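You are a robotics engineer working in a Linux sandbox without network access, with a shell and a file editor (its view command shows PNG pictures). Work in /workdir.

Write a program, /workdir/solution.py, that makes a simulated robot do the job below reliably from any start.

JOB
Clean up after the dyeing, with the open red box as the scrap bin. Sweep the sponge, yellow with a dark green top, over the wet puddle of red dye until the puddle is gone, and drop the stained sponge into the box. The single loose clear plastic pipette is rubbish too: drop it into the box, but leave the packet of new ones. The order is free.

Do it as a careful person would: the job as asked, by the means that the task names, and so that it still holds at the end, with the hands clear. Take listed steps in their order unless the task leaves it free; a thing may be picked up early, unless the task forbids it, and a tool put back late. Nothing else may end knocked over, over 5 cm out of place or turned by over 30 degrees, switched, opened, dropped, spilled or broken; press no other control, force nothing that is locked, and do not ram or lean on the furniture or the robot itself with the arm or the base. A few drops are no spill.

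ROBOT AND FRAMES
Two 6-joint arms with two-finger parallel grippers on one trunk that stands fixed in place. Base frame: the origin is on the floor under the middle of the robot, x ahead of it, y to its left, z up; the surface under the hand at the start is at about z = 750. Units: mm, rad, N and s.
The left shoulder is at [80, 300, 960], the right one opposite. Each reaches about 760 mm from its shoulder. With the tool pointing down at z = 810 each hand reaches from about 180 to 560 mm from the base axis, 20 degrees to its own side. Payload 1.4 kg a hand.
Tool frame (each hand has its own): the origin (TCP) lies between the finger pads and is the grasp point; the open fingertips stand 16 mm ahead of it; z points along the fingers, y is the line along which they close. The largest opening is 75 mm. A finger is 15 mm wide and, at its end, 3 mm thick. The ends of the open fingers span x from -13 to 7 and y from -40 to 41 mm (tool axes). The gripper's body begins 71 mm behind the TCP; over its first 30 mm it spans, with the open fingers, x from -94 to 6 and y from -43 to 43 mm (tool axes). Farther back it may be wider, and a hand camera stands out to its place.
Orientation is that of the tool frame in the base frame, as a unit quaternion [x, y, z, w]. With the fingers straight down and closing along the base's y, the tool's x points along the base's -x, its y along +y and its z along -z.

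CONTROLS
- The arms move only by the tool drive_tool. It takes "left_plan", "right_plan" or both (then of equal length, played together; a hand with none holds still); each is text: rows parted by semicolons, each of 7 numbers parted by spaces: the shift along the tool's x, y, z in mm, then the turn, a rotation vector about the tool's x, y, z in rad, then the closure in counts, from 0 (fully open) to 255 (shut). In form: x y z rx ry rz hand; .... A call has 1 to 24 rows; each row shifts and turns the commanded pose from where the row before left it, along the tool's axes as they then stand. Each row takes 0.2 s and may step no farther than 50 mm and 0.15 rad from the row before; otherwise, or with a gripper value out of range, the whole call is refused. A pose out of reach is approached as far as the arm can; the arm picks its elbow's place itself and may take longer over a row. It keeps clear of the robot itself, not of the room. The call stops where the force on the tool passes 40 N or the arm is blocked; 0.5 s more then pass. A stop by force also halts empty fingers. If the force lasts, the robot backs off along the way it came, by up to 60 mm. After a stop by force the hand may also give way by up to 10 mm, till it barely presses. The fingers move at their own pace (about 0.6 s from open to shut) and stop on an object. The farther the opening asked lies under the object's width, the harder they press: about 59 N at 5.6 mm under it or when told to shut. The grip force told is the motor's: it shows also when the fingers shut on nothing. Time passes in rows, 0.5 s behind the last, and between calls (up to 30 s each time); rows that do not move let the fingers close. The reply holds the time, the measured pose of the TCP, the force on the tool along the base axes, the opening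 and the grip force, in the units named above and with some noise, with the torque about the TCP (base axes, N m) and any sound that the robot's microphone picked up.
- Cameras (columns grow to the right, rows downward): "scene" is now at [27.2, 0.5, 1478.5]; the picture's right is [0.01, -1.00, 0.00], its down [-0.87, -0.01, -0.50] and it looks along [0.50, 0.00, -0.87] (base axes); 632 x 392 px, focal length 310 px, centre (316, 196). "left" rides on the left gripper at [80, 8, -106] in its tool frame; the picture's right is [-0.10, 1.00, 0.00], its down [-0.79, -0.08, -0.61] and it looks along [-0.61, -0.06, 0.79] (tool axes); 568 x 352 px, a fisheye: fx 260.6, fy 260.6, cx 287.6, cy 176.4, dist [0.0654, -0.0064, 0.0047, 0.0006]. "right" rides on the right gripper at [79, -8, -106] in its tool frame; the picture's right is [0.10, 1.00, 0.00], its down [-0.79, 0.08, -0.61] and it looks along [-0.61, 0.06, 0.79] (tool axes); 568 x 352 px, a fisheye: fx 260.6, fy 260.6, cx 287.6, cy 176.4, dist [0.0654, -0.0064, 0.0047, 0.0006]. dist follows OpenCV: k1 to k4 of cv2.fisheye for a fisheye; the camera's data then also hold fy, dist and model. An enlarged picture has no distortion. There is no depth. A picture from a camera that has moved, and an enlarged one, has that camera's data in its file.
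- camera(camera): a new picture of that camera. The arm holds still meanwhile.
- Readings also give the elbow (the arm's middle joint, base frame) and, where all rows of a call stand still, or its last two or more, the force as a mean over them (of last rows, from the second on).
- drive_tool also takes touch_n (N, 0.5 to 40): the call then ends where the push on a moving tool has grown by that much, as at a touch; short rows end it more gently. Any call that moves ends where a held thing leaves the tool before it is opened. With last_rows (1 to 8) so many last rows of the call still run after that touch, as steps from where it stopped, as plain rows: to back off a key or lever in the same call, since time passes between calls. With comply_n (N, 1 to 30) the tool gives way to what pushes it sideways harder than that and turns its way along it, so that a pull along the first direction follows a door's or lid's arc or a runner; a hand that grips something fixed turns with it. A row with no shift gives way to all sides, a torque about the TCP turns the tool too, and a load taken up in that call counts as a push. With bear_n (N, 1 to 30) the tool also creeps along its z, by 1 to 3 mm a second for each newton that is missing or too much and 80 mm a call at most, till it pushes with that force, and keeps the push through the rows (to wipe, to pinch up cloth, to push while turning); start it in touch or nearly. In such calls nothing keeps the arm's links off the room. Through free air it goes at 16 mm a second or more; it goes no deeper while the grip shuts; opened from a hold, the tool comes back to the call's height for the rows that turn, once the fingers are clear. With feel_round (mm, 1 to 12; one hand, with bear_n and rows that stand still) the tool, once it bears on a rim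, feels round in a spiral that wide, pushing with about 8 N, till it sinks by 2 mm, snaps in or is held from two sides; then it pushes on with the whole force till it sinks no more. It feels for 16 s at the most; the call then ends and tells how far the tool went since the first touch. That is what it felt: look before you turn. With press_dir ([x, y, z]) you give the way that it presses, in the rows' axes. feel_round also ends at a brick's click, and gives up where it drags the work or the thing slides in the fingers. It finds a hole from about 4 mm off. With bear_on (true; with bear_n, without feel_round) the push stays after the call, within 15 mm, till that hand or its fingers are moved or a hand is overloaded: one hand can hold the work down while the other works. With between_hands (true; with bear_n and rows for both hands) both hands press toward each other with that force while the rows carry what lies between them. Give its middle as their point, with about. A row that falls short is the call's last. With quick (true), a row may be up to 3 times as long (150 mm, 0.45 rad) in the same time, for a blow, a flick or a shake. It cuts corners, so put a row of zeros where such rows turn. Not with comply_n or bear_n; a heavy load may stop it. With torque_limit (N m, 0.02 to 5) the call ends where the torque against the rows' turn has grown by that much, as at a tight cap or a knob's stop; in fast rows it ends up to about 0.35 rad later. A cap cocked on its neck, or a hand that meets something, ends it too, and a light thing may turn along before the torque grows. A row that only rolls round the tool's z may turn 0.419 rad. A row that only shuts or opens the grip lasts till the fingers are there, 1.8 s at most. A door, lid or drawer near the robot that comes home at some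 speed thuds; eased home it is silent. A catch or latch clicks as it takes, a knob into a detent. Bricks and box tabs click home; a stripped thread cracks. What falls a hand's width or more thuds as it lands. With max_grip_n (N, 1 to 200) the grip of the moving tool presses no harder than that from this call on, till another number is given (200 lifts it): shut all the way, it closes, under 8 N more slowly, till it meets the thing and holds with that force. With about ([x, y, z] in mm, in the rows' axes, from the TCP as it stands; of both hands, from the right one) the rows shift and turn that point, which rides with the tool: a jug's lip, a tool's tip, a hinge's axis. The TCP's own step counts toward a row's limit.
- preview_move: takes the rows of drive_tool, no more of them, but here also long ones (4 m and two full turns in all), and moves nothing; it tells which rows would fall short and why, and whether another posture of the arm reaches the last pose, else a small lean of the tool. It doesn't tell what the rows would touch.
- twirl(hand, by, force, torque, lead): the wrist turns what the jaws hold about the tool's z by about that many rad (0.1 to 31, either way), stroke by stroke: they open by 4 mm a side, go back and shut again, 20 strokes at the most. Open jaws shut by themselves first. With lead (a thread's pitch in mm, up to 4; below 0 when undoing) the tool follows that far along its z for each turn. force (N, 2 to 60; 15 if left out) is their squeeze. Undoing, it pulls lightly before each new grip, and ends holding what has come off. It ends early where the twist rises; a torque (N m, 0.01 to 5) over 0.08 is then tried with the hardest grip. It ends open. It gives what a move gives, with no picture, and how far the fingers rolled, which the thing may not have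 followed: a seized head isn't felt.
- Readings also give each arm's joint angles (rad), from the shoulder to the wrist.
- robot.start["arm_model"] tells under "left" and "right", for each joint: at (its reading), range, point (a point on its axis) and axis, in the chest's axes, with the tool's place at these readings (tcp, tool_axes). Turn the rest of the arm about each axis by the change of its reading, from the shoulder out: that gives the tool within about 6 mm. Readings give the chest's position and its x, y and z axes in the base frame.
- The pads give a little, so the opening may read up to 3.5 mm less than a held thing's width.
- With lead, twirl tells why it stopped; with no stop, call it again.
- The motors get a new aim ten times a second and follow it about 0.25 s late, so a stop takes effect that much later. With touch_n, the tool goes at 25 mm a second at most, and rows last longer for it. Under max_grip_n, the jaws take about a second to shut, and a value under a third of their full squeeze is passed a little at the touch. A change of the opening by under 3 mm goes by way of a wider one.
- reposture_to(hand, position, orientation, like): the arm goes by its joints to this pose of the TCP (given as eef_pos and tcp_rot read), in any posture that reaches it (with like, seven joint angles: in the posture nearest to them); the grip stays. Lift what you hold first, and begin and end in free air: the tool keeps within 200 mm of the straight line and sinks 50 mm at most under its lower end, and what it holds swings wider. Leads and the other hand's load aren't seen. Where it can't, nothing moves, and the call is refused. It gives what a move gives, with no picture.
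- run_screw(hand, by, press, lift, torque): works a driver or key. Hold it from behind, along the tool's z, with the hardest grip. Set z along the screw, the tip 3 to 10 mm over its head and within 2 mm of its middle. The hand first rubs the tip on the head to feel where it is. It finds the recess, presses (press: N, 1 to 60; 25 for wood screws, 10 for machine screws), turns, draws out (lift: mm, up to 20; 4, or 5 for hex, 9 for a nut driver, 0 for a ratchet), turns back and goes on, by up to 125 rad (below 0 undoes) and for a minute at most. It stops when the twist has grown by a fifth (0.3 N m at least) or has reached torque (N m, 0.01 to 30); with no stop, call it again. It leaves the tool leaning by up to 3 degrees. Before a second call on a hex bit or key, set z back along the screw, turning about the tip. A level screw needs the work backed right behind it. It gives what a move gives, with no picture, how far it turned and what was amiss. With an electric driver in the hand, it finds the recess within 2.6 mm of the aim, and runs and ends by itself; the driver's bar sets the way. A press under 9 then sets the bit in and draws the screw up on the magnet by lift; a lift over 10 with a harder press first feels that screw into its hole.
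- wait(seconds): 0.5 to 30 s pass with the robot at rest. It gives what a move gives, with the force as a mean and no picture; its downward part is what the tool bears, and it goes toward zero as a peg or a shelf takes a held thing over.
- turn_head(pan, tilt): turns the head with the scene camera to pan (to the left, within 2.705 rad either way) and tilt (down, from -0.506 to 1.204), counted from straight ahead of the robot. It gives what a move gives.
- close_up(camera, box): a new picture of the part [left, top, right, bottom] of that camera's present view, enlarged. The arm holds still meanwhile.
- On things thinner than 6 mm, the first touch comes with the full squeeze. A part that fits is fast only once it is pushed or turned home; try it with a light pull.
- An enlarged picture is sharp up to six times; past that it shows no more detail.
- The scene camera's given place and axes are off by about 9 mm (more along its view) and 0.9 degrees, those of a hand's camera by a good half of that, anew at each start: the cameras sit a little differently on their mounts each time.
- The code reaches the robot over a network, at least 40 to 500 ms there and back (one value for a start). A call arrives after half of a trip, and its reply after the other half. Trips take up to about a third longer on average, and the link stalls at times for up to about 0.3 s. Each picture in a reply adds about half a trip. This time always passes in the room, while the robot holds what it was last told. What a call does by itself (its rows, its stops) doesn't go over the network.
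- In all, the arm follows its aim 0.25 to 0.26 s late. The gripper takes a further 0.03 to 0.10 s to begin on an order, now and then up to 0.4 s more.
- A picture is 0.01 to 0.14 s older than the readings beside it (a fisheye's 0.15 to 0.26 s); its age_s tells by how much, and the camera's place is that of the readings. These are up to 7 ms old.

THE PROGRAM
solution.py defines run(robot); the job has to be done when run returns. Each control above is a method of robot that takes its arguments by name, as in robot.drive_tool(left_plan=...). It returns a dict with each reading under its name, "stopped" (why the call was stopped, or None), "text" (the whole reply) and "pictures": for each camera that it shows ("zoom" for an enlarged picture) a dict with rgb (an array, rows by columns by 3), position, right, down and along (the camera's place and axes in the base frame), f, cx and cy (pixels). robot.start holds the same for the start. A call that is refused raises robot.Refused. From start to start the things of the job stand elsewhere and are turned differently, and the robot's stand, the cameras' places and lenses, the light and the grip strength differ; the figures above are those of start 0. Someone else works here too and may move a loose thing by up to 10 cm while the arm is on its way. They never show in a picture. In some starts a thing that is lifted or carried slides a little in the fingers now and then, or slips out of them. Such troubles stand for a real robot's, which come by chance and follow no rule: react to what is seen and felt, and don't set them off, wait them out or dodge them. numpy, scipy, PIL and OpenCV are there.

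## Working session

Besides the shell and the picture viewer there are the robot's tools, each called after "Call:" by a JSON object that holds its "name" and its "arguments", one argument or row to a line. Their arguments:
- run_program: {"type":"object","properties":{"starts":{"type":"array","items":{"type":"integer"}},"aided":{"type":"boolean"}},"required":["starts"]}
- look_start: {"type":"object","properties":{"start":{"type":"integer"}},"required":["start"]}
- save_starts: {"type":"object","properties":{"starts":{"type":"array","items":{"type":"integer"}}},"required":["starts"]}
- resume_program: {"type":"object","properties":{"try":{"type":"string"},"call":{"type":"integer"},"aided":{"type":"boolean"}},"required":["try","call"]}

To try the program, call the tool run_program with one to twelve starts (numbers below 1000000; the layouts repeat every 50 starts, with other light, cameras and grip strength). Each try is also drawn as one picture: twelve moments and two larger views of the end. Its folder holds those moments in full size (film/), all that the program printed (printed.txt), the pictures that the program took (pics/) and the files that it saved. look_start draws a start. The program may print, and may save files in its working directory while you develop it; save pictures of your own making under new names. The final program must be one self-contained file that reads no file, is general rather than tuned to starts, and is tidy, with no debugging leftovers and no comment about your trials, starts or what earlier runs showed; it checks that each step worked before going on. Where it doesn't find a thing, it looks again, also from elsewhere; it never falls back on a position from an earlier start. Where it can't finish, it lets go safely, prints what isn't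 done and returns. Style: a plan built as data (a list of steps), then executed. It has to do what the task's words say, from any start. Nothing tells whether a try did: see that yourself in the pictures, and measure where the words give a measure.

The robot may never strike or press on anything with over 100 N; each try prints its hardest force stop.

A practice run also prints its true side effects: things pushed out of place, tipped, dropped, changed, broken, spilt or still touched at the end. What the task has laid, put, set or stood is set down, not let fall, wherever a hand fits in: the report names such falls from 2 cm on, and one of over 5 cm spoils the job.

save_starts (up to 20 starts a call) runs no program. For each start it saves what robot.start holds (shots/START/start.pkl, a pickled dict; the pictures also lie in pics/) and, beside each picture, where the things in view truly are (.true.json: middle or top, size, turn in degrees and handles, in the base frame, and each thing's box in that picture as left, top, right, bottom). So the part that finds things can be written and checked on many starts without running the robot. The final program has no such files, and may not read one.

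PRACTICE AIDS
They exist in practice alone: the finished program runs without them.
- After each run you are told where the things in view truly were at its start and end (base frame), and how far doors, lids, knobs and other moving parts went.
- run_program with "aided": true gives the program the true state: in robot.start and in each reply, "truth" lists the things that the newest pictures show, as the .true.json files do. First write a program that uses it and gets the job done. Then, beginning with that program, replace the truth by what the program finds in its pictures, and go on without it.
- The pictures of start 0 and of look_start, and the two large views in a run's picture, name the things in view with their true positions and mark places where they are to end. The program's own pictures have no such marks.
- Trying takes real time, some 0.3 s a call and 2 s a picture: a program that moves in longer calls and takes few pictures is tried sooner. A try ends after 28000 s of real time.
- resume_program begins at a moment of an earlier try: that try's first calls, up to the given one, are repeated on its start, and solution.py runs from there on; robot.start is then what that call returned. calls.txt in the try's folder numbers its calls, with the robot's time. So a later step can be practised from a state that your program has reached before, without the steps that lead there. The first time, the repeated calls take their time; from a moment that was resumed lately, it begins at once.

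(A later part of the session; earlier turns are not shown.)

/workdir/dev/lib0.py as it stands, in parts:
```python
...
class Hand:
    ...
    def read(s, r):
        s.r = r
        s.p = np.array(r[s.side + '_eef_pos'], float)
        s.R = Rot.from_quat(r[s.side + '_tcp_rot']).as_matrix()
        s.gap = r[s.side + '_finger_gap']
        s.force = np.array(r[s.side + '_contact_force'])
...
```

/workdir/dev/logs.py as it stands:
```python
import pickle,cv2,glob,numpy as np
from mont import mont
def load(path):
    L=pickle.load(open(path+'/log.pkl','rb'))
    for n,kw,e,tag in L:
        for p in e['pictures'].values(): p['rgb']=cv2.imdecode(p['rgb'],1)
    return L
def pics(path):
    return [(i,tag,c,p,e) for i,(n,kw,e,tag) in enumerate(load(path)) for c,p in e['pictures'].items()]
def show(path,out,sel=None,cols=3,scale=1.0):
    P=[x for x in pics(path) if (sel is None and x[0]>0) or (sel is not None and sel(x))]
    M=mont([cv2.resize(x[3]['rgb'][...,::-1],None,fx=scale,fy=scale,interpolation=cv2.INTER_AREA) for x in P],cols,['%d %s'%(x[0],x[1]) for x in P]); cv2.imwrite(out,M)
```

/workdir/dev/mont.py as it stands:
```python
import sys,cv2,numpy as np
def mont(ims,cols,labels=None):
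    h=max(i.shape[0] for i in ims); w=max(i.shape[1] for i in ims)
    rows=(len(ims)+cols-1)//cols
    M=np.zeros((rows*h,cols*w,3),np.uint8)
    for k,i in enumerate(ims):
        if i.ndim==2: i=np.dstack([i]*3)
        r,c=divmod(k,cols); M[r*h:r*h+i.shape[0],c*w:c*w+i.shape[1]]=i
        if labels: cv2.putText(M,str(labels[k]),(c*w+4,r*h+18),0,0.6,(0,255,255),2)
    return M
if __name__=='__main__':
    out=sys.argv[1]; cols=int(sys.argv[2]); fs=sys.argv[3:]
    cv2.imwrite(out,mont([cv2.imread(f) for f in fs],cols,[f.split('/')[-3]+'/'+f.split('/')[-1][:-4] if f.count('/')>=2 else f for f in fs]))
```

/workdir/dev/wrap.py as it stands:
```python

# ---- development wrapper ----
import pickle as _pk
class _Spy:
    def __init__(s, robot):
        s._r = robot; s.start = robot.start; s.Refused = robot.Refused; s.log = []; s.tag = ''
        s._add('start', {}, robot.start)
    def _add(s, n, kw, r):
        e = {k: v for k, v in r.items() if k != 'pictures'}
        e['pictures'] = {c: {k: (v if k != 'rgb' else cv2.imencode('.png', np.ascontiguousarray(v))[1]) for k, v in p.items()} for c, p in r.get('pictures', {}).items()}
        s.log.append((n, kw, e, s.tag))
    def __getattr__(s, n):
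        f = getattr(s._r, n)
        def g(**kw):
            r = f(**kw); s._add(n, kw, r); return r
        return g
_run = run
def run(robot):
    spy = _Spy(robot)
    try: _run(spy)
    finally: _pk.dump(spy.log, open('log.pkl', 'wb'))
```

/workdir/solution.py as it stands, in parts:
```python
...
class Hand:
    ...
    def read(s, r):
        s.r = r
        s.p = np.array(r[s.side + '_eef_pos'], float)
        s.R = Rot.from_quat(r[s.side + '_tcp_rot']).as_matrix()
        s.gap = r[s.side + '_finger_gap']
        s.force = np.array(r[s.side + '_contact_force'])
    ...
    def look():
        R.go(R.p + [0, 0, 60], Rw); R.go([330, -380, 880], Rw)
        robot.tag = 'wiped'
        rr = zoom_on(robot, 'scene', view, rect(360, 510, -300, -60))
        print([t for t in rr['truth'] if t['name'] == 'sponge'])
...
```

Call:
{"name": "run_program", "arguments": {
  "starts": [0],
  "aided": true
}}

```text
start 0: the program ran to its end; ended at 47 s after 33 calls; force stops 0; side effects: sponge is still touched; picture: runs/006_start0/film.png
truly, at the start (base frame, mm): sponge middle [357.0, 10.0, 766.0]; gift box middle [591.0, -107.0, 798.0], turned 106.0 degrees; pipette middle [494.0, 262.0, 758.0], turned 33.0 degrees; place mat middle [477.0, 299.0, 751.0], turned -90.0 degrees; square glass middle [510.0, 351.0, 780.0], turned -93.0 degrees; wooden wick holder middle [498.0, 285.0, 752.0], turned 38.0 degrees; spice mould middle [425.0, 425.0, 760.0], turned -90.0 degrees; melting pot middle [488.0, 168.0, 773.0], turned -89.0 degrees; paper cup middle [542.0, 439.0, 796.0], turned 108.0 degrees; long candle wick middle [582.0, 334.0, 757.0], turned -85.0 degrees; fragrance bottle cap middle [567.0, 504.0, 806.0], turned -98.0 degrees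; fragrance bottle middle [567.0, 504.0, 780.0], turned -98.0 degrees; short candle wick middle [680.0, -305.0, 756.0], turned 6.0 degrees; short candle wick middle [680.0, -280.0, 756.0], turned 3.0 degrees; short candle wick middle [680.0, -254.0, 756.0], turned 0.0 degrees; taper candle middle [713.0, 247.0, 962.0], turned -90.0 degrees
truly, at the end (base frame, mm): sponge middle [334.0, -381.0, 872.0]; gift box middle [591.0, -107.0, 798.0], turned 106.0 degrees; pipette middle [494.0, 262.0, 758.0], turned 33.0 degrees; spice mould middle [425.0, 425.0, 760.0], turned -90.0 degrees; paper cup middle [542.0, 439.0, 796.0], turned 108.0 degrees; square glass middle [510.0, 351.0, 780.0], turned -93.0 degrees; place mat middle [477.0, 299.0, 751.0], turned -90.0 degrees; fragrance bottle cap middle [567.0, 504.0, 806.0], turned -98.0 degrees; wooden wick holder middle [498.0, 285.0, 752.0], turned 38.0 degrees; fragrance bottle middle [567.0, 504.0, 780.0], turned -98.0 degrees; paper towel middle [421.0, 694.0, 751.0], its own corners [[312.0, 583.0, 754.0], [528.0, 581.0, 753.0], [530.0, 806.0, 757.0], [314.0, 808.0, 754.0]], 100% lying open; candle tin middle [650.0, -480.0, 773.0], turned -90.0 degrees; paper towel middle [431.0, 705.0, 750.0], its own corners [[371.0, 562.0, 750.0], [577.0, 652.0, 750.0], [491.0, 849.0, 752.0], [285.0, 759.0, 748.0]], 100% lying open; short candle wick middle [680.0, -280.0, 756.0], turned 3.0 degrees; long candle wick middle [582.0, 334.0, 757.0], turned -85.0 degrees; short candle wick middle [680.0, -254.0, 756.0], turned 0.0 degrees
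.3  0.1] F [0.  0.5 2.1] 
right go [357.  10. 906.] [[-3.2, 0.4, -2.0]] rot [-0.4  0.2  0.2] F [-5.9 -6.9 -2.8] 
right go [357.  10. 816.] [[1.5, 3.7, 4.7], [0.2, -0.5, -1.0]] rot [-0.   0.1 -0.3] F [1.  1.9 0.4] 
right go [357.  10. 775.] [[0.2, -0.1, 0.6]] rot [ 0.1 -0.2 -0. ] F [-2.6 -0.8  2.4] 
right gap 36.8 10.2
right go [357.  10. 836.] [[-3.9, -4.7, -12.8]] rot [-1.1 -1.2  0.6] F [-0.3  0.9 -2.8] 
right go [ 433. -247.  826.] [[-2.8, 0.9, 1.0]] rot [ 0.4 -0.1 -1.1] F [-1.5  0.8 -0.2] 
right go [ 433. -247.  791.] [[5.6, 1.3, 7.6], [-0.5, 0.5, -0.5]] rot [0.  0.2 0.2] F [-3.9 -0.5  1.5] 
right go [ 433. -247.  761.] [[0.7, -0.6, 17.3]] rot [ 0.1  0.1 -0. ] F [ 4.5  2.2 -1. ] stopped in row 6 (right hand): the force on the tool changed by as much as was asked; the commanded pose now lies on the row's line, as far along as the tool got
_pos: [433.7, -247.6, 778.3]
right_tcp_rot: [0.0, 0.991, 0.001, 0.131]
right_contact_force: [4.5, 2.2, -1.0]
right_ft_torque: [-0.04, 0.07, 0.02]
right_finger_gap: 36.4
right_finger_force: 8.3
right_joint angles: [0.14, 0.571, 0.0, 1.929, 0.38, 1.606, 0.134]
right_elbow: [221.1, -276.9, 1181.9]
right joints allow a turn about th
sweep [ 441.  -127.2  770.1] [-3.7 -6.6  6.6] 36.8 29.9 None 49]
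right go [ 441. -127.  830.] [[-12.7, 14.6, -21.3]] rot [ 3.4 -2.8  0. ] F [-5.7 -0.9 -1.3] 
right go [ 330. -380.  880.] [[5.3, 0.4, 1.5]] rot [ 0.1  0.7 -0.2] F [ 1.2  1.  -0.4] 
[{'name': 'sponge', 'centre': [334.0, -379.0, 870.0], 'corners': [[375.0, -412.0, 859.0], [376.0, -347.0, 859.0], [292.0, -347.0, 858.0], [291.0, -411.0, 857.0]], 'top_z': 889.0}]
right go [ 433. -217.  806.] [[-6.3, -0.1, 5.1]] rot [0.7 0.1 0.1] F [-4.9 -1.5  0.8] 
right go [ 433. -217.  761.] [[-4.4, -0.1, 35.7]] rot [ 0.6 -0.4  0.2] F [-2.1 -0.6 -0.9] stopped in row 5 (right hand): the force on the tool changed by as much as was asked; the commanded pose now lies on the row's line, as far along as the tool got
sweep [ 432.2 -140.4  778.1] [-6.8 -4.2  2.9] 36.4 39.1 None 49]
sweep [ 446.  -188.7  768.1] [3.9 7.1 5.1] 36.8 41.2 None 49]
sweep [ 444. -169.  767.] [-4.3 -8.2 10.8] 36.0 43.4 None 49]
right go [ 444. -169.  827.] [[-14.0, 24.7, -30.0]] rot [ 5.4 -3.6  0.1] F [-0.9  0.2 -2.5] 
right go [ 330. -380.  880.] [[5.1, -1.4, 2.4]] rot [ 0.5  1.2 -0.5] F [ 3.1  0.3 -1.6] 
[{'name': 'sponge', 'centre': [334.0, -381.0, 872.0], 'corners': [[374.0, -414.0, 859.0], [375.0, -349.0, 859.0], [292.0, -349.0, 861.0], [291.0, -412.0, 859.0]], 'top_z': 890.0}]
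```

```bash
cd /workdir/dev; python3 -c "
from logs import *
show('../runs/006_start0','out/a.png',sel=lambda x:x[0]>2,cols=3,scale=0.75)
"
```

```text
(no output)
```

View /workdir/dev/out/a.png

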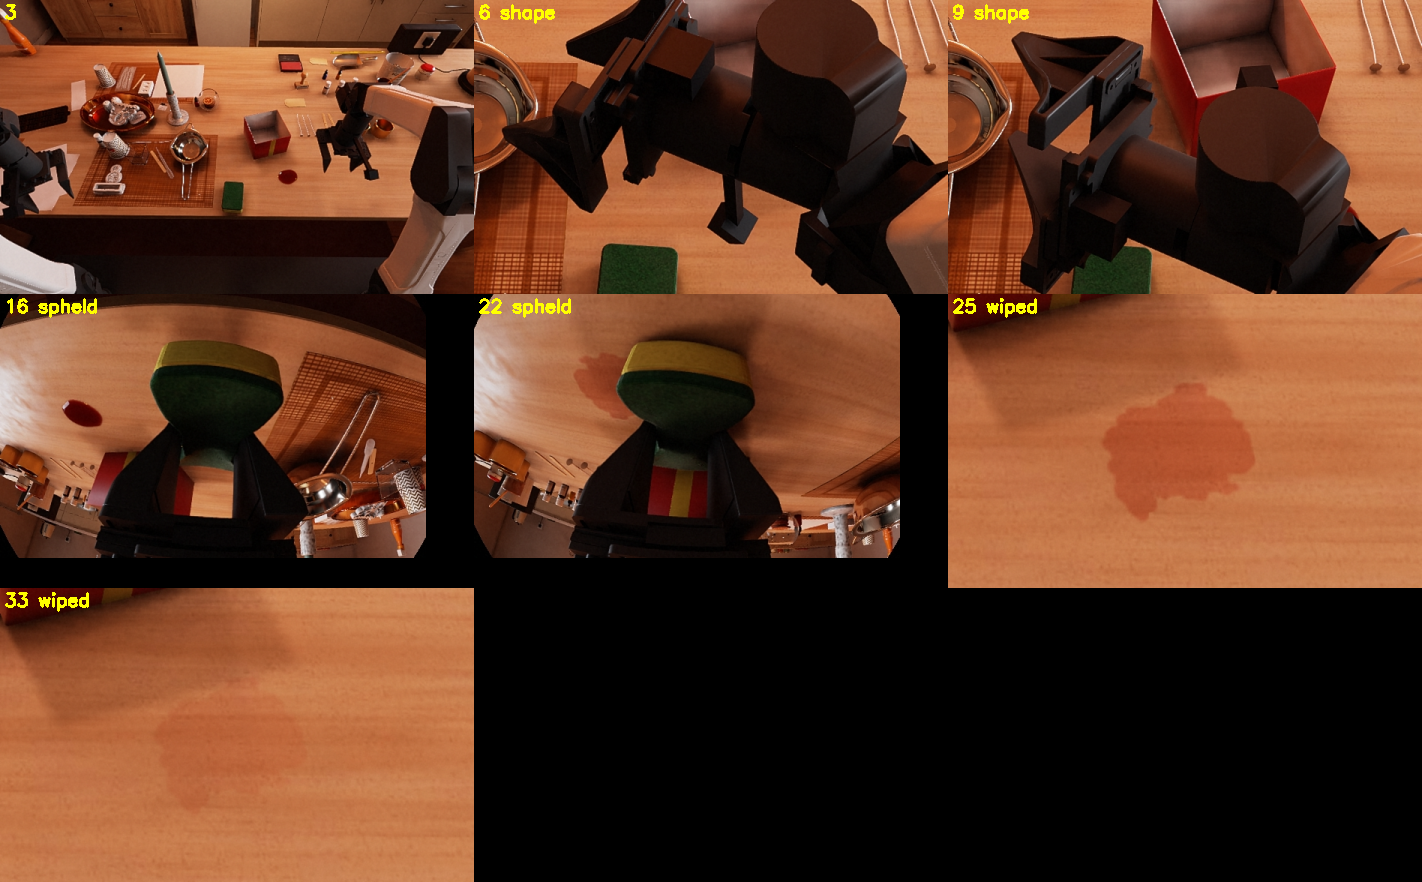

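```bash
cd /workdir/dev
cat > p1_geo.py <<'E'
"""Clean up after the dyeing: bin the loose pipette, wipe up the dye, bin the sponge.

The head camera finds things, the hand cameras guide each grasp, and every step is
checked by sight or by the fingers before the next one begins. Units: mm, rad, N.
"""
from collections import namedtuple

import cv2
import numpy as np
from scipy.spatial.transform import Rotation

TABLE = 750.0
UP = np.array([0.0, 0.0, 1.0])
BOX_HALF, BOX_HEIGHT = 65.5, 97.0
RIM = TABLE + BOX_HEIGHT
SPONGE_SIZE, SPONGE_GREEN = np.array([90.0, 60.0, 32.0]), 8.0
PIPETTE_HALF, PIPETTE_RADIUS = 79.0, 6.3
BULB = -58.0                                 # where the pipette is gripped, from its middle
WORK_AREA = (250.0, 900.0, -420.0, 470.0)    # x and y limits of what the hands can work on


class Trouble(Exception):
    """A step did not work out; it may be tried again."""


# ---------------------------------------------------------------- geometry

def heading(yaw):
    yaw = np.asarray(yaw, float)
    return np.stack([np.cos(yaw), np.sin(yaw), 0 * yaw], -1)


def wrapped(angle, period=2 * np.pi):
    return (angle + period / 2) % period - period / 2


def turned(yaw):
    return Rotation.from_rotvec(np.multiply.outer(yaw, UP)).as_matrix()


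def grid(*axes):
    """All combinations of the given values, one per row."""
    return np.stack(np.meshgrid(*axes, indexing='ij'), -1).reshape(-1, len(axes)).astype(float)


def span(half, step):
    count = int(round(half / step))
    return np.arange(-count, count + 1) * step


def project(picture, points):
    """Pixel places of base-frame points."""
    d = np.asarray(points, float) - picture['position']
    x, y, z = d @ picture['right'], d @ picture['down'], d @ picture['along']
    if picture.get('model') == 'fisheye':
        r = np.hypot(x, y) + 1e-9
        t = np.arctan2(r, z)
        scale = t * np.polyval(np.r_[picture['dist'][::-1], 1.0], t * t) / r
    else:
        scale = 1 / np.maximum(z, 1e-3)
    return np.stack([picture['cx'] + picture['f'] * x * scale, picture['cy'] + picture['f'] * y * scale], -1)


def rays(picture, pixels):
    """Base-frame directions in which these pixels look."""
    xy = (np.asarray(pixels, float) - [picture['cx'], picture['cy']]) / picture['f']
    if picture.get('model') == 'fisheye':
        r = np.linalg.norm(xy, axis=-1, keepdims=True) + 1e-9
        t = r
        for _ in range(8):
            t = r / np.polyval(np.r_[picture['dist'][::-1], 1.0], t * t)
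        xy = xy * np.tan(np.minimum(t, 1.5)) / r
    return xy[..., :1] * picture['right'] + xy[..., 1:] * picture['down'] + picture['along']


def on_level(picture, pixels, z):
    """Where these pixels meet the level plane at height z."""
    d = rays(picture, pixels)
    return picture['position'] + d * (z - picture['position'][2]) / np.minimum(d[..., 2:], -1e-3)


def sample(image, pixels, outside=0.0):
    """Bilinear values of an image at a 2-D array of pixel places."""
    return cv2.remap(image, (pixels - 0.5).astype(np.float32), None, cv2.INTER_LINEAR,
                     borderMode=cv2.BORDER_CONSTANT, borderValue=(outside,) * 3)


def top_view(picture, area, z, step):
    """The picture laid onto a level plane (rows along x, columns along y), and each cell's place."""
    xs, ys = np.arange(area[0], area[1], step), np.arange(area[2], area[3], step)
    places = grid(xs, ys, [z]).reshape(len(xs), len(ys), 3)
    return sample(picture['rgb'].astype(np.float32), project(picture, places)), places


def around(point, half):
    return point[0] - half, point[0] + half, point[1] - half, point[1] + half


def within(point, area):
    return area[0] <= point[0] <= area[1] and area[2] <= point[1] <= area[3]


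def ramp(value, low, high):
    return np.clip((value - low) / (high - low), 0, 1).astype(np.float32)
E
cat > p2_see.py <<'E'


# ---------------------------------------------------------------- seeing

Thing = namedtuple('Thing', 'place yaw score size', defaults=(None,))


def colours(rgb):
    """How much each pixel looks like each of the colours that matter, from 0 to 1."""
    r, g, b = cv2.split(cv2.GaussianBlur(rgb.astype(np.float32), (0, 0), 0.7) + 1.0)
    return {
        'red': ramp(g / r, 0.24, 0.17) * ramp(r, 25, 40),
        'lining': ramp(b / g, 0.70, 0.78) * ramp(g / r, 0.30, 0.42) * ramp(r, 25, 40),
        'green': ramp(g / r, 0.98, 1.15) * ramp(b / g, 0.85, 0.72) * ramp(g, 8, 14),
        'yellow': ramp(g / r, 0.60, 0.70) * ramp(b / g, 0.55, 0.45) * ramp(g / r, 1.15, 0.98) * ramp(r, 25, 40),
    }


def blobs(mask, least):
    """The pixel places of each connected patch of a mask, the largest first."""
    count, labels, stats, _ = cv2.connectedComponentsWithStats(mask.astype(np.uint8))
    order = [i for i in np.argsort(-stats[:, 4]) if i and stats[i, 4] >= least]
    return [np.argwhere(labels == i)[:, ::-1] + 0.5 for i in order]


def cuboid_skin(size, step):
    """Points spread over the top and sides of an upright cuboid, with their outward normals."""
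    ticks = [(np.arange(n) + 0.5) / n * s - s / 2 for s in size for n in [int(np.ceil(s / step))]]
    points, normals = [], []
    for axis, sign in ((2, 1), (0, 1), (0, -1), (1, 1), (1, -1)):
        face = grid(*[[sign * size[axis] / 2] if a == axis else ticks[a] for a in range(3)])
        points.append(face)
        normals.append(np.tile(np.eye(3)[axis] * sign, (len(face), 1)))
    return np.vstack(points), np.vstack(normals)


def fit_cuboid(picture, skin, paints, guess, period, reach):
    """Place and yaw at which a painted cuboid matches the picture best.

    paints is a list of (which skin points, map of that colour).
    """
    points, normals = skin

    def scores(poses):
        turns = turned(poses[:, 2]).transpose(0, 2, 1)
        world = points @ turns + np.c_[poses[:, :2], np.full(len(poses), guess[2])][:, None]
        sight = picture['position'] - world
        weight = np.maximum(((normals @ turns) * sight).sum(-1), 0) / np.linalg.norm(sight, axis=-1) ** 3
        pixels = project(picture, world)
        match = sum((sample(paint, pixels[:, which], 0.5) * weight[:, which]).sum(1) for which, paint in paints)
        return match / weight.sum(1)

    best, shift, turn = np.r_[guess[:2], 0.0], reach / 3, np.pi / 12
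    poses = best + grid(span(reach, shift), span(reach, shift), np.arange(0, period, turn))
    for _ in range(6):
        score = scores(poses)
        best, shift, turn = poses[np.argmax(score)], shift / 2, turn / 2
        poses = best + grid(span(2 * shift, shift), span(2 * shift, shift), span(2 * turn, turn))
    return Thing(np.r_[best[:2], guess[2]], best[2], float(score.max()))


def softened(paint):
    return cv2.GaussianBlur(paint, (0, 0), 1.2)


def find_box(picture):
    """The open red box: red walls under an opening that shows the pale lining."""
    paint = colours(picture['rgb'])
    skin = cuboid_skin([2 * BOX_HALF, 2 * BOX_HALF, BOX_HEIGHT], 9)
    opening = skin[1][:, 2] > 0
    paints = [(opening, softened(paint['lining'])), (~opening, softened(paint['red']))]
    found = []
    for patch in blobs(cv2.dilate(paint['red'], np.ones((5, 5))) > 0.5, 300)[:6]:
        places = on_level(picture, patch, TABLE + BOX_HEIGHT / 2)
        guess = places.mean(0) + [45, 0, 0]
        if within(guess, (330, 930, -450, 200)):
            found.append(fit_cuboid(picture, skin, paints, guess, np.pi / 2, 75))
    return max((box for box in found if box.score > 0.62), key=lambda box: box.score, default=None)


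def find_sponge(picture, area=WORK_AREA, floor=TABLE):
    """The sponge, however it lies. Its size is given as (along its yaw, across, upward)."""
    paint = colours(picture['rgb'])
    green, yellow = softened(paint['green']), softened(paint['yellow'])
    lies = [((0, 1, 2), 2, 1), ((0, 1, 2), 2, -1), ((0, 2, 1), 1, 1), ((1, 2, 0), 1, 1)]
    found = []
    for patch in blobs(np.maximum(green, yellow) > 0.5, 60)[:8]:
        places = on_level(picture, patch, floor + 20)
        if not within(np.median(places, 0), area) or np.ptp(places, axis=0).max() < 45:
            continue
        for order, axis, sign in lies:
            size = SPONGE_SIZE[list(order)]
            skin = cuboid_skin(size, 6)
            scourer = sign * skin[0][:, axis] > SPONGE_SIZE[2] / 2 - SPONGE_GREEN
            guess = np.r_[np.median(places, 0)[:2], floor + size[2] / 2]
            fit = fit_cuboid(picture, skin, [(scourer, green), (~scourer, yellow)], guess,
                             np.pi if axis == 2 else 2 * np.pi, 30)
            found.append(fit._replace(size=size))
            if fit.score > 0.8:
                return found[-1]
    return max((fit for fit in found if fit.score > 0.55), key=lambda fit: fit.score, default=None)


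def find_puddle(picture, box):
    """The puddle: a round, deep red patch that lies flat on pale wood. Its size is its radius."""
    view, places = top_view(picture, WORK_AREA, TABLE, 1.5)
    red = colours(view)['red'] > 0.5
    outline = project(picture, box_corners(box, 4)).astype(np.float32)
    found = []
    for patch in blobs(red, 150):
        hull = cv2.convexHull(patch.astype(np.int32))
        (column, row), radius = cv2.minEnclosingCircle(hull)
        place = places[int(row), int(column)]
        if cv2.pointPolygonTest(cv2.convexHull(outline), project(picture, place).tolist(), False) >= 0:
            continue
        ring = sample(view, np.array([column, row]) + (radius + 6) * heading(np.linspace(0, 6.2, 40))[None, :, :2])[0]
        on_wood = np.mean((ring[:, 1] > 0.45 * ring[:, 0]) & (ring[:, 0] > 80))
        roundness = cv2.contourArea(hull) / (np.pi * radius ** 2)
        if 14 < radius * 1.5 < 60 and on_wood > 0.6 and roundness > 0.45:
            found.append(Thing(place, 0.0, on_wood * len(patch), radius * 1.5))
    return max(found, key=lambda puddle: puddle.score, default=None)


def box_corners(box, margin=0.0):
    half = BOX_HALF + margin
    return grid([-half, half], [-half, half], [-BOX_HEIGHT / 2, BOX_HEIGHT / 2]) @ turned(box.yaw).T + box.place
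E
cat > t_see.py <<'E'
import pickle,json,time,sys
exec(open('p1_geo.py').read()+open('p2_see.py').read())
from logs import pics
def ev(tag,pic,T):
    t=time.time()
    b=find_box(pic); t1=time.time(); s=find_sponge(pic); t2=time.time(); p=find_puddle(pic,b) if b else None
    tb=T['gift box']; ts=T['sponge']; c=np.array(ts['corners']); e=max(c[1]-c[0],c[2]-c[1],key=lambda v:np.linalg.norm(v[:2]))
    o=str(tag)
    if b: o+=' box %s %.0f s%.2f'%((b.place-tb['centre'])[:2].round(),np.degrees(wrapped(b.yaw-np.radians(tb['yaw']),np.pi/2)),b.score)
    else: o+=' NOBOX'
    if s: o+=' sp %s %.0f s%.2f h%d'%((s.place-ts['centre'])[:2].round(),np.degrees(wrapped(s.yaw-np.arctan2(e[1],e[0]),np.pi)),s.score,s.size[2])
    else: o+=' NOSP'
    if p: o+=' pud %s r%.0f dbox %.0f'%(p.place[:2].round(),p.size,np.linalg.norm((p.place-b.place)[:2]))
    else: o+=' NOPUD'
    print(o,'t %.1f %.1f'%(t1-t,t2-t1))
for s in range(36):
    d=pickle.load(open(f'../shots/{s}/start.pkl','rb'))
    ev(s,d['pictures']['scene'],{t['name']:t for t in json.load(open(f'../shots/{s}/pics/000_scene.true.json'))['things']})
for s in (2,9,12,13,20,22):
    for x in pics('../runs/005_start%d'%s):
        if x[1]=='survey': ev('z%d'%s,x[3],{t['name']:t for t in x[4]['truth']})
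E
python3 t_see.py
```

```text
0 box [-4. -2.] -1 s0.68 sp [-8.  1.] 1 s0.84 h32 pud [ 433. -183.] r32 dbox 171 t 0.5 0.1
1 box [-4. -6.] 1 s0.72 sp [ -8. -12.] 1 s0.71 h32 pud [ 484. -294.] r32 dbox 228 t 0.3 0.6
2 box [ 4. 10.] 1 s0.66 sp [6. 5.] -3 s0.74 h32 pud [ 450. -273.] r35 dbox 166 t 0.2 0.4
3 NOBOX sp [2. 8.] -3 s0.67 h32 NOPUD t 0.1 0.4
4 NOBOX sp [16.  1.] 3 s0.77 h32 NOPUD t 0.3 0.4
5 box [-25.  17.] -2 s0.71 sp [-20.  14.] -2 s0.69 h32 pud [ 464. -162.] r31 dbox 166 t 0.2 0.4
6 box [ -1. -11.] -1 s0.70 sp [ -3. -18.] 1 s0.78 h32 pud [ 444. -250.] r33 dbox 218 t 0.3 0.6
7 box [10. -1.] 1 s0.75 sp [ 0. -3.] -3 s0.75 h32 pud [ 445. -186.] r33 dbox 201 t 0.2 0.5
8 box [ 7. -1.] 1 s0.89 sp [ 4. -2.] -1 s0.79 h32 pud [ 494. -234.] r32 dbox 233 t 0.3 0.5
9 box [21. 19.] 24 s0.69 sp [17.  2.] 7 s0.67 h32 pud [ 560. -225.] r30 dbox 238 t 0.2 0.6
10 NOBOX sp [-4. -2.] 1 s0.69 h32 NOPUD t 0.4 0.5
11 box [-7. 15.] -4 s0.70 sp [-4. 10.] -2 s0.75 h32 pud [ 488. -165.] r30 dbox 171 t 0.3 0.5
12 box [-13.   1.] -3 s0.77 sp [-15.   3.] -4 s0.72 h32 pud [ 526. -276.] r31 dbox 205 t 0.3 0.5
13 NOBOX sp [-3.  0.] 2 s0.63 h32 NOPUD t 0.3 0.5
14 box [20. 11.] 10 s0.79 sp [13.  9.] -2 s0.73 h32 pud [ 505. -172.] r32 dbox 233 t 0.3 0.5
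15 box [10. 17.] 2 s0.86 sp [ 6. 13.] 2 s0.75 h32 pud [ 451. -218.] r31 dbox 205 t 0.4 0.5
16 NOBOX sp [-0. -6.] 3 s0.69 h32 NOPUD t 0.4 0.6
17 box [ 2. 12.] 3 s0.73 sp [1. 5.] 4 s0.72 h32 pud [ 444. -176.] r32 dbox 234 t 0.3 0.5
18 box [-0.  4.] 0 s0.83 sp [-3.  0.] -3 s0.74 h32 pud [ 490. -180.] r32 dbox 246 t 0.2 0.5
19 box [-10.  21.] -3 s0.82 sp [-14.  14.] 6 s0.73 h32 pud [ 478. -264.] r31 dbox 211 t 0.3 0.5
20 box [ 7. 18.] -0 s0.79 sp [10. 16.] 0 s0.73 h32 pud [ 498. -159.] r33 dbox 190 t 0.3 0.4
21 box [17. -8.] 2 s0.81 sp [  6. -11.] -3 s0.81 h32 pud [ 502. -297.] r34 dbox 250 t 0.3 0.1
22 box [16.  4.] 13 s0.78 sp [14. -7.] -0 s0.67 h32 pud [ 554. -184.] r31 dbox 249 t 0.1 0.4
23 box [1. 7.] 2 s0.81 sp [5. 4.] -1 s0.75 h32 pud [ 494. -224.] r30 dbox 178 t 0.2 0.5
24 NOBOX sp [-8. -2.] 3 s0.65 h32 NOPUD t 0.3 0.5
25 box [-7.  5.] 3 s0.75 sp [-5.  2.] -1 s0.71 h32 pud [ 434. -228.] r32 dbox 205 t 0.3 0.5
26 box [17. -2.] 2 s0.81 sp [14. -8.] -3 s0.74 h32 pud [ 506. -238.] r31 dbox 239 t 0.4 0.5
27 box [-8. -3.] -2 s0.65 sp [-3. -8.] -0 s0.71 h32 pud [ 436. -237.] r30 dbox 181 t 0.4 0.6
28 box [ 6. -5.] -1 s0.66 sp [ 7. -6.] 2 s0.68 h32 pud [ 448. -236.] r31 dbox 230 t 0.3 0.5
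29 box [-1.  3.] 1 s0.75 sp [-4.  2.] 4 s0.74 h32 pud [ 488. -230.] r33 dbox 227 t 0.3 0.5
30 box [21. 11.] 6 s0.70 sp [16.  8.] -6 s0.74 h32 pud [ 562. -276.] r35 dbox 175 t 0.3 0.5
31 box [-8. -4.] 2 s0.85 sp [-7. -4.] -2 s0.73 h32 pud [ 481. -234.] r31 dbox 218 t 0.4 0.5
32 box [ -6. -11.] 3 s0.71 sp [  0. -12.] 6 s0.62 h32 pud [ 486. -190.] r30 dbox 227 t 0.2 0.5
33 box [ 5. 13.] 2 s0.87 sp [3. 9.] -0 s0.80 h32 pud [ 448. -219.] r31 dbox 160 t 0.2 0.1
34 box [-1.  7.] 7 s0.77 sp [-2.  3.] 2 s0.68 h32 pud [ 540. -225.] r31 dbox 193 t 0.6 0.6
35 box [7. 7.] 9 s0.83 sp [6. 1.] 1 s0.62 h32 pud [ 494. -278.] r32 dbox 278 t 0.3 0.5
z2 box [ 6. 11.] 1 s0.67 sp [7. 7.] -1 s0.83 h32 pud [ 450. -273.] r34 dbox 168 t 0.4 0.1
z9 box [13. 11.] 2 s0.70 sp [14.  8.] 3 s0.81 h32 pud [ 554. -220.] r32 dbox 231 t 0.3 0.1
z12 box [-14.  -0.] -2 s0.80 sp [-14.   1.] -1 s0.80 h32 pud [ 528. -278.] r32 dbox 203 t 0.5 0.1
z13 box [-12.   9.] 0 s0.70 sp [-9.  2.] 1 s0.74 h32 pud [ 538. -176.] r32 dbox 232 t 0.5 0.6
z20 box [ 9. 17.] -0 s0.77 sp [11. 18.] 0 s0.83 h32 pud [ 500. -159.] r34 dbox 188 t 0.6 0.1
z22 box [13. -2.] 4 s0.82 sp [ 9. -5.] 0 s0.82 h32 pud [ 553. -186.] r33 dbox 245 t 0.4 0.1
```

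```bash
cd /workdir/dev; cat > t_v.py <<'E'
import pickle,json,time,sys
exec(open('p1_geo.py').read()+open('p2_see.py').read())
from logs import pics,mont
ims=[]
for s in (2,9,12,13):
    for x in pics('../runs/005_start%d'%s):
        if x[1]=='survey':
            pic=x[3]; c=colours(pic['rgb']); im=pic['rgb'].astype(np.float32)+1
            b=find_box(pic); u=project(pic,b.place).astype(int)
            sl=np.s_[max(0,u[1]-80):u[1]+260,u[0]-90:u[0]+90]
            m=(np.dstack([c['lining'],c['green']+c['yellow'],c['red']+c['yellow']]).clip(0,1)*255).astype(np.uint8)
            o=pic['rgb'][...,::-1].copy()
            for p in project(pic,box_corners(b)): cv2.circle(o,tuple(p.astype(int)),2,(0,255,0),-1)
            ims+= [o[sl],m[sl]]
            T={t['name']:t for t in x[4]['truth']}
            for d in ([0,0,48],[30,0,48],[-30,0,48],[0,40,48],[0,-40,48],[-50,0,48],[50,0,48],[0,110,-48],[-110,0,-48],[0,-130,-48]):
                v=project(pic,b.place+d).astype(int); q=im[v[1]-1:v[1]+2,v[0]-1:v[0]+2].mean((0,1)); print('%d %.2f %.2f |'%(q[0],q[1]/q[0],q[2]/q[1]),end=' ')
            print()
cv2.imwrite('out/a.png',mont(ims,8))
E
python3 t_v.py
```

```text
34 0.42 0.65 | 82 0.53 0.79 | 61 0.49 0.71 | 70 0.50 0.77 | 102 0.44 0.62 | 83 0.49 0.77 | 122 0.67 0.89 | 123 0.46 0.54 | 147 0.54 0.57 | 183 0.60 0.66 | 
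110 0.57 0.79 | 112 0.61 0.79 | 69 0.51 0.72 | 135 0.72 0.89 | 131 0.54 0.73 | 81 0.56 0.75 | 104 0.62 0.78 | 168 0.52 0.55 | 160 0.53 0.57 | 215 0.69 0.66 | 
101 0.59 0.86 | 127 0.68 0.91 | 31 0.55 0.81 | 140 0.70 0.93 | 158 0.58 0.74 | 89 0.61 0.82 | 180 0.88 1.00 | 169 0.59 0.66 | 187 0.66 0.69 | 203 0.74 0.70 | 
110 0.54 0.82 | 132 0.64 0.88 | 46 0.45 0.73 | 143 0.66 0.91 | 56 0.45 0.71 | 80 0.51 0.77 | 166 0.78 0.91 | 163 0.51 0.59 | 166 0.53 0.60 | 208 0.65 0.66 | 
```

View /workdir/dev/out/a.png

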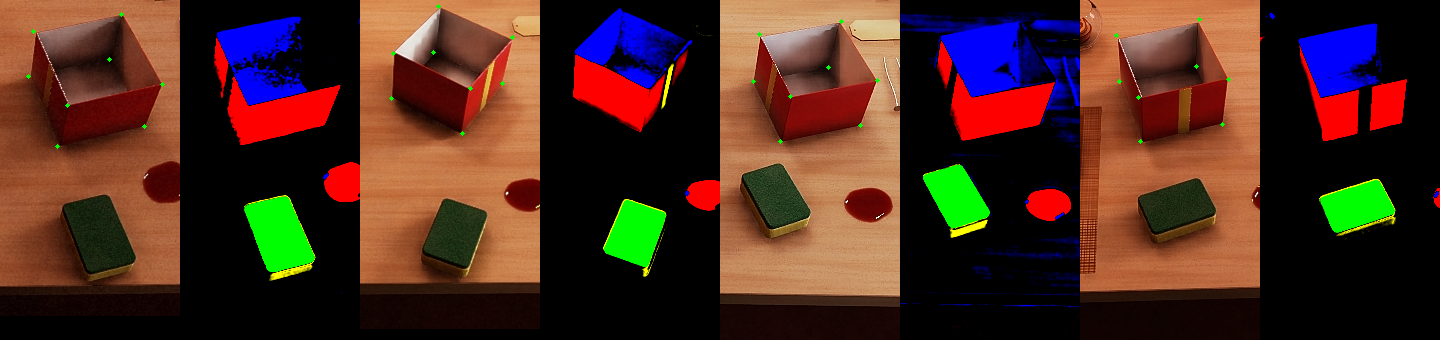

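```bash
cd /workdir/dev; cat > t_v.py <<'E'
import pickle,json,time,sys
exec(open('p1_geo.py').read()+open('p2_see.py').read())
from logs import pics,mont
ims=[]
def strip(pic,c,yaw):
    g=grid(span(25,.25),span(100,.25)); P=c+g[:,1:]*heading(yaw)+g[:,:1]*heading(yaw+np.pi/2)
    return sample(pic['rgb'].astype(np.float32),project(pic,P).reshape(201,801,2))
for x in pics('../runs/004_start0'):
    if x[0] in (6,14,21):
        s=strip(x[3],np.array([494,262,758.]),np.radians(33))
        r,g,b=cv2.split(s+1)
        ims+=[s[...,::-1].astype(np.uint8),((b-g*g/r)*5+100).clip(0,255).astype(np.uint8)]
cv2.imwrite('out/a.png',mont(ims,2))
# fingertips
import collections
for side in ('right','left'):
  A=[]
  for s in range(36):
    d=pickle.load(open(f'../shots/{s}/start.pkl','rb')); pic=d['pictures'][side]
    dark=cv2.GaussianBlur(pic['rgb'][...,0],(0,0),.7)<(95 if side=='right' else 60)
    dark[:115]=0
    n,lab=cv2.connectedComponents(dark.astype(np.uint8))
    row=[]
    for u0,u1 in ((190,250),(335,390)):
        m=(lab==lab[335,280])[:,u0:u1]; v=np.argmax(m.any(1)); u=u0+np.mean(np.nonzero(m[v+1])[0])+.5
        R=Rotation.from_quat(d[side+'_tcp_rot']).as_matrix(); o=(pic['position']-d[side+'_eef_pos'])@R; ry=rays(pic,[u,v])@R
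        row+=list((o+ry*(16-o[2])/ry[2])[:2])
    A.append(row)
  A=np.array(A); print(side,np.median(A,0).round(1),(1.48*np.median(abs(A-np.median(A,0)),0)).round(1),np.median(A[:,3]-A[:,1]),o.round(1))
E
python3 t_v.py
```

```text
right [  3.2 -39.2   3.3  38.5] [3.5 3.9 4.1 5. ] 78.5036250117424 [  78.8   -8.6 -107.1]
left [  6.2 -38.9   7.3  39.9] [4.6 4.2 4.2 4.8] 79.82641737483182 [  79.2    7.9 -105.1]
```

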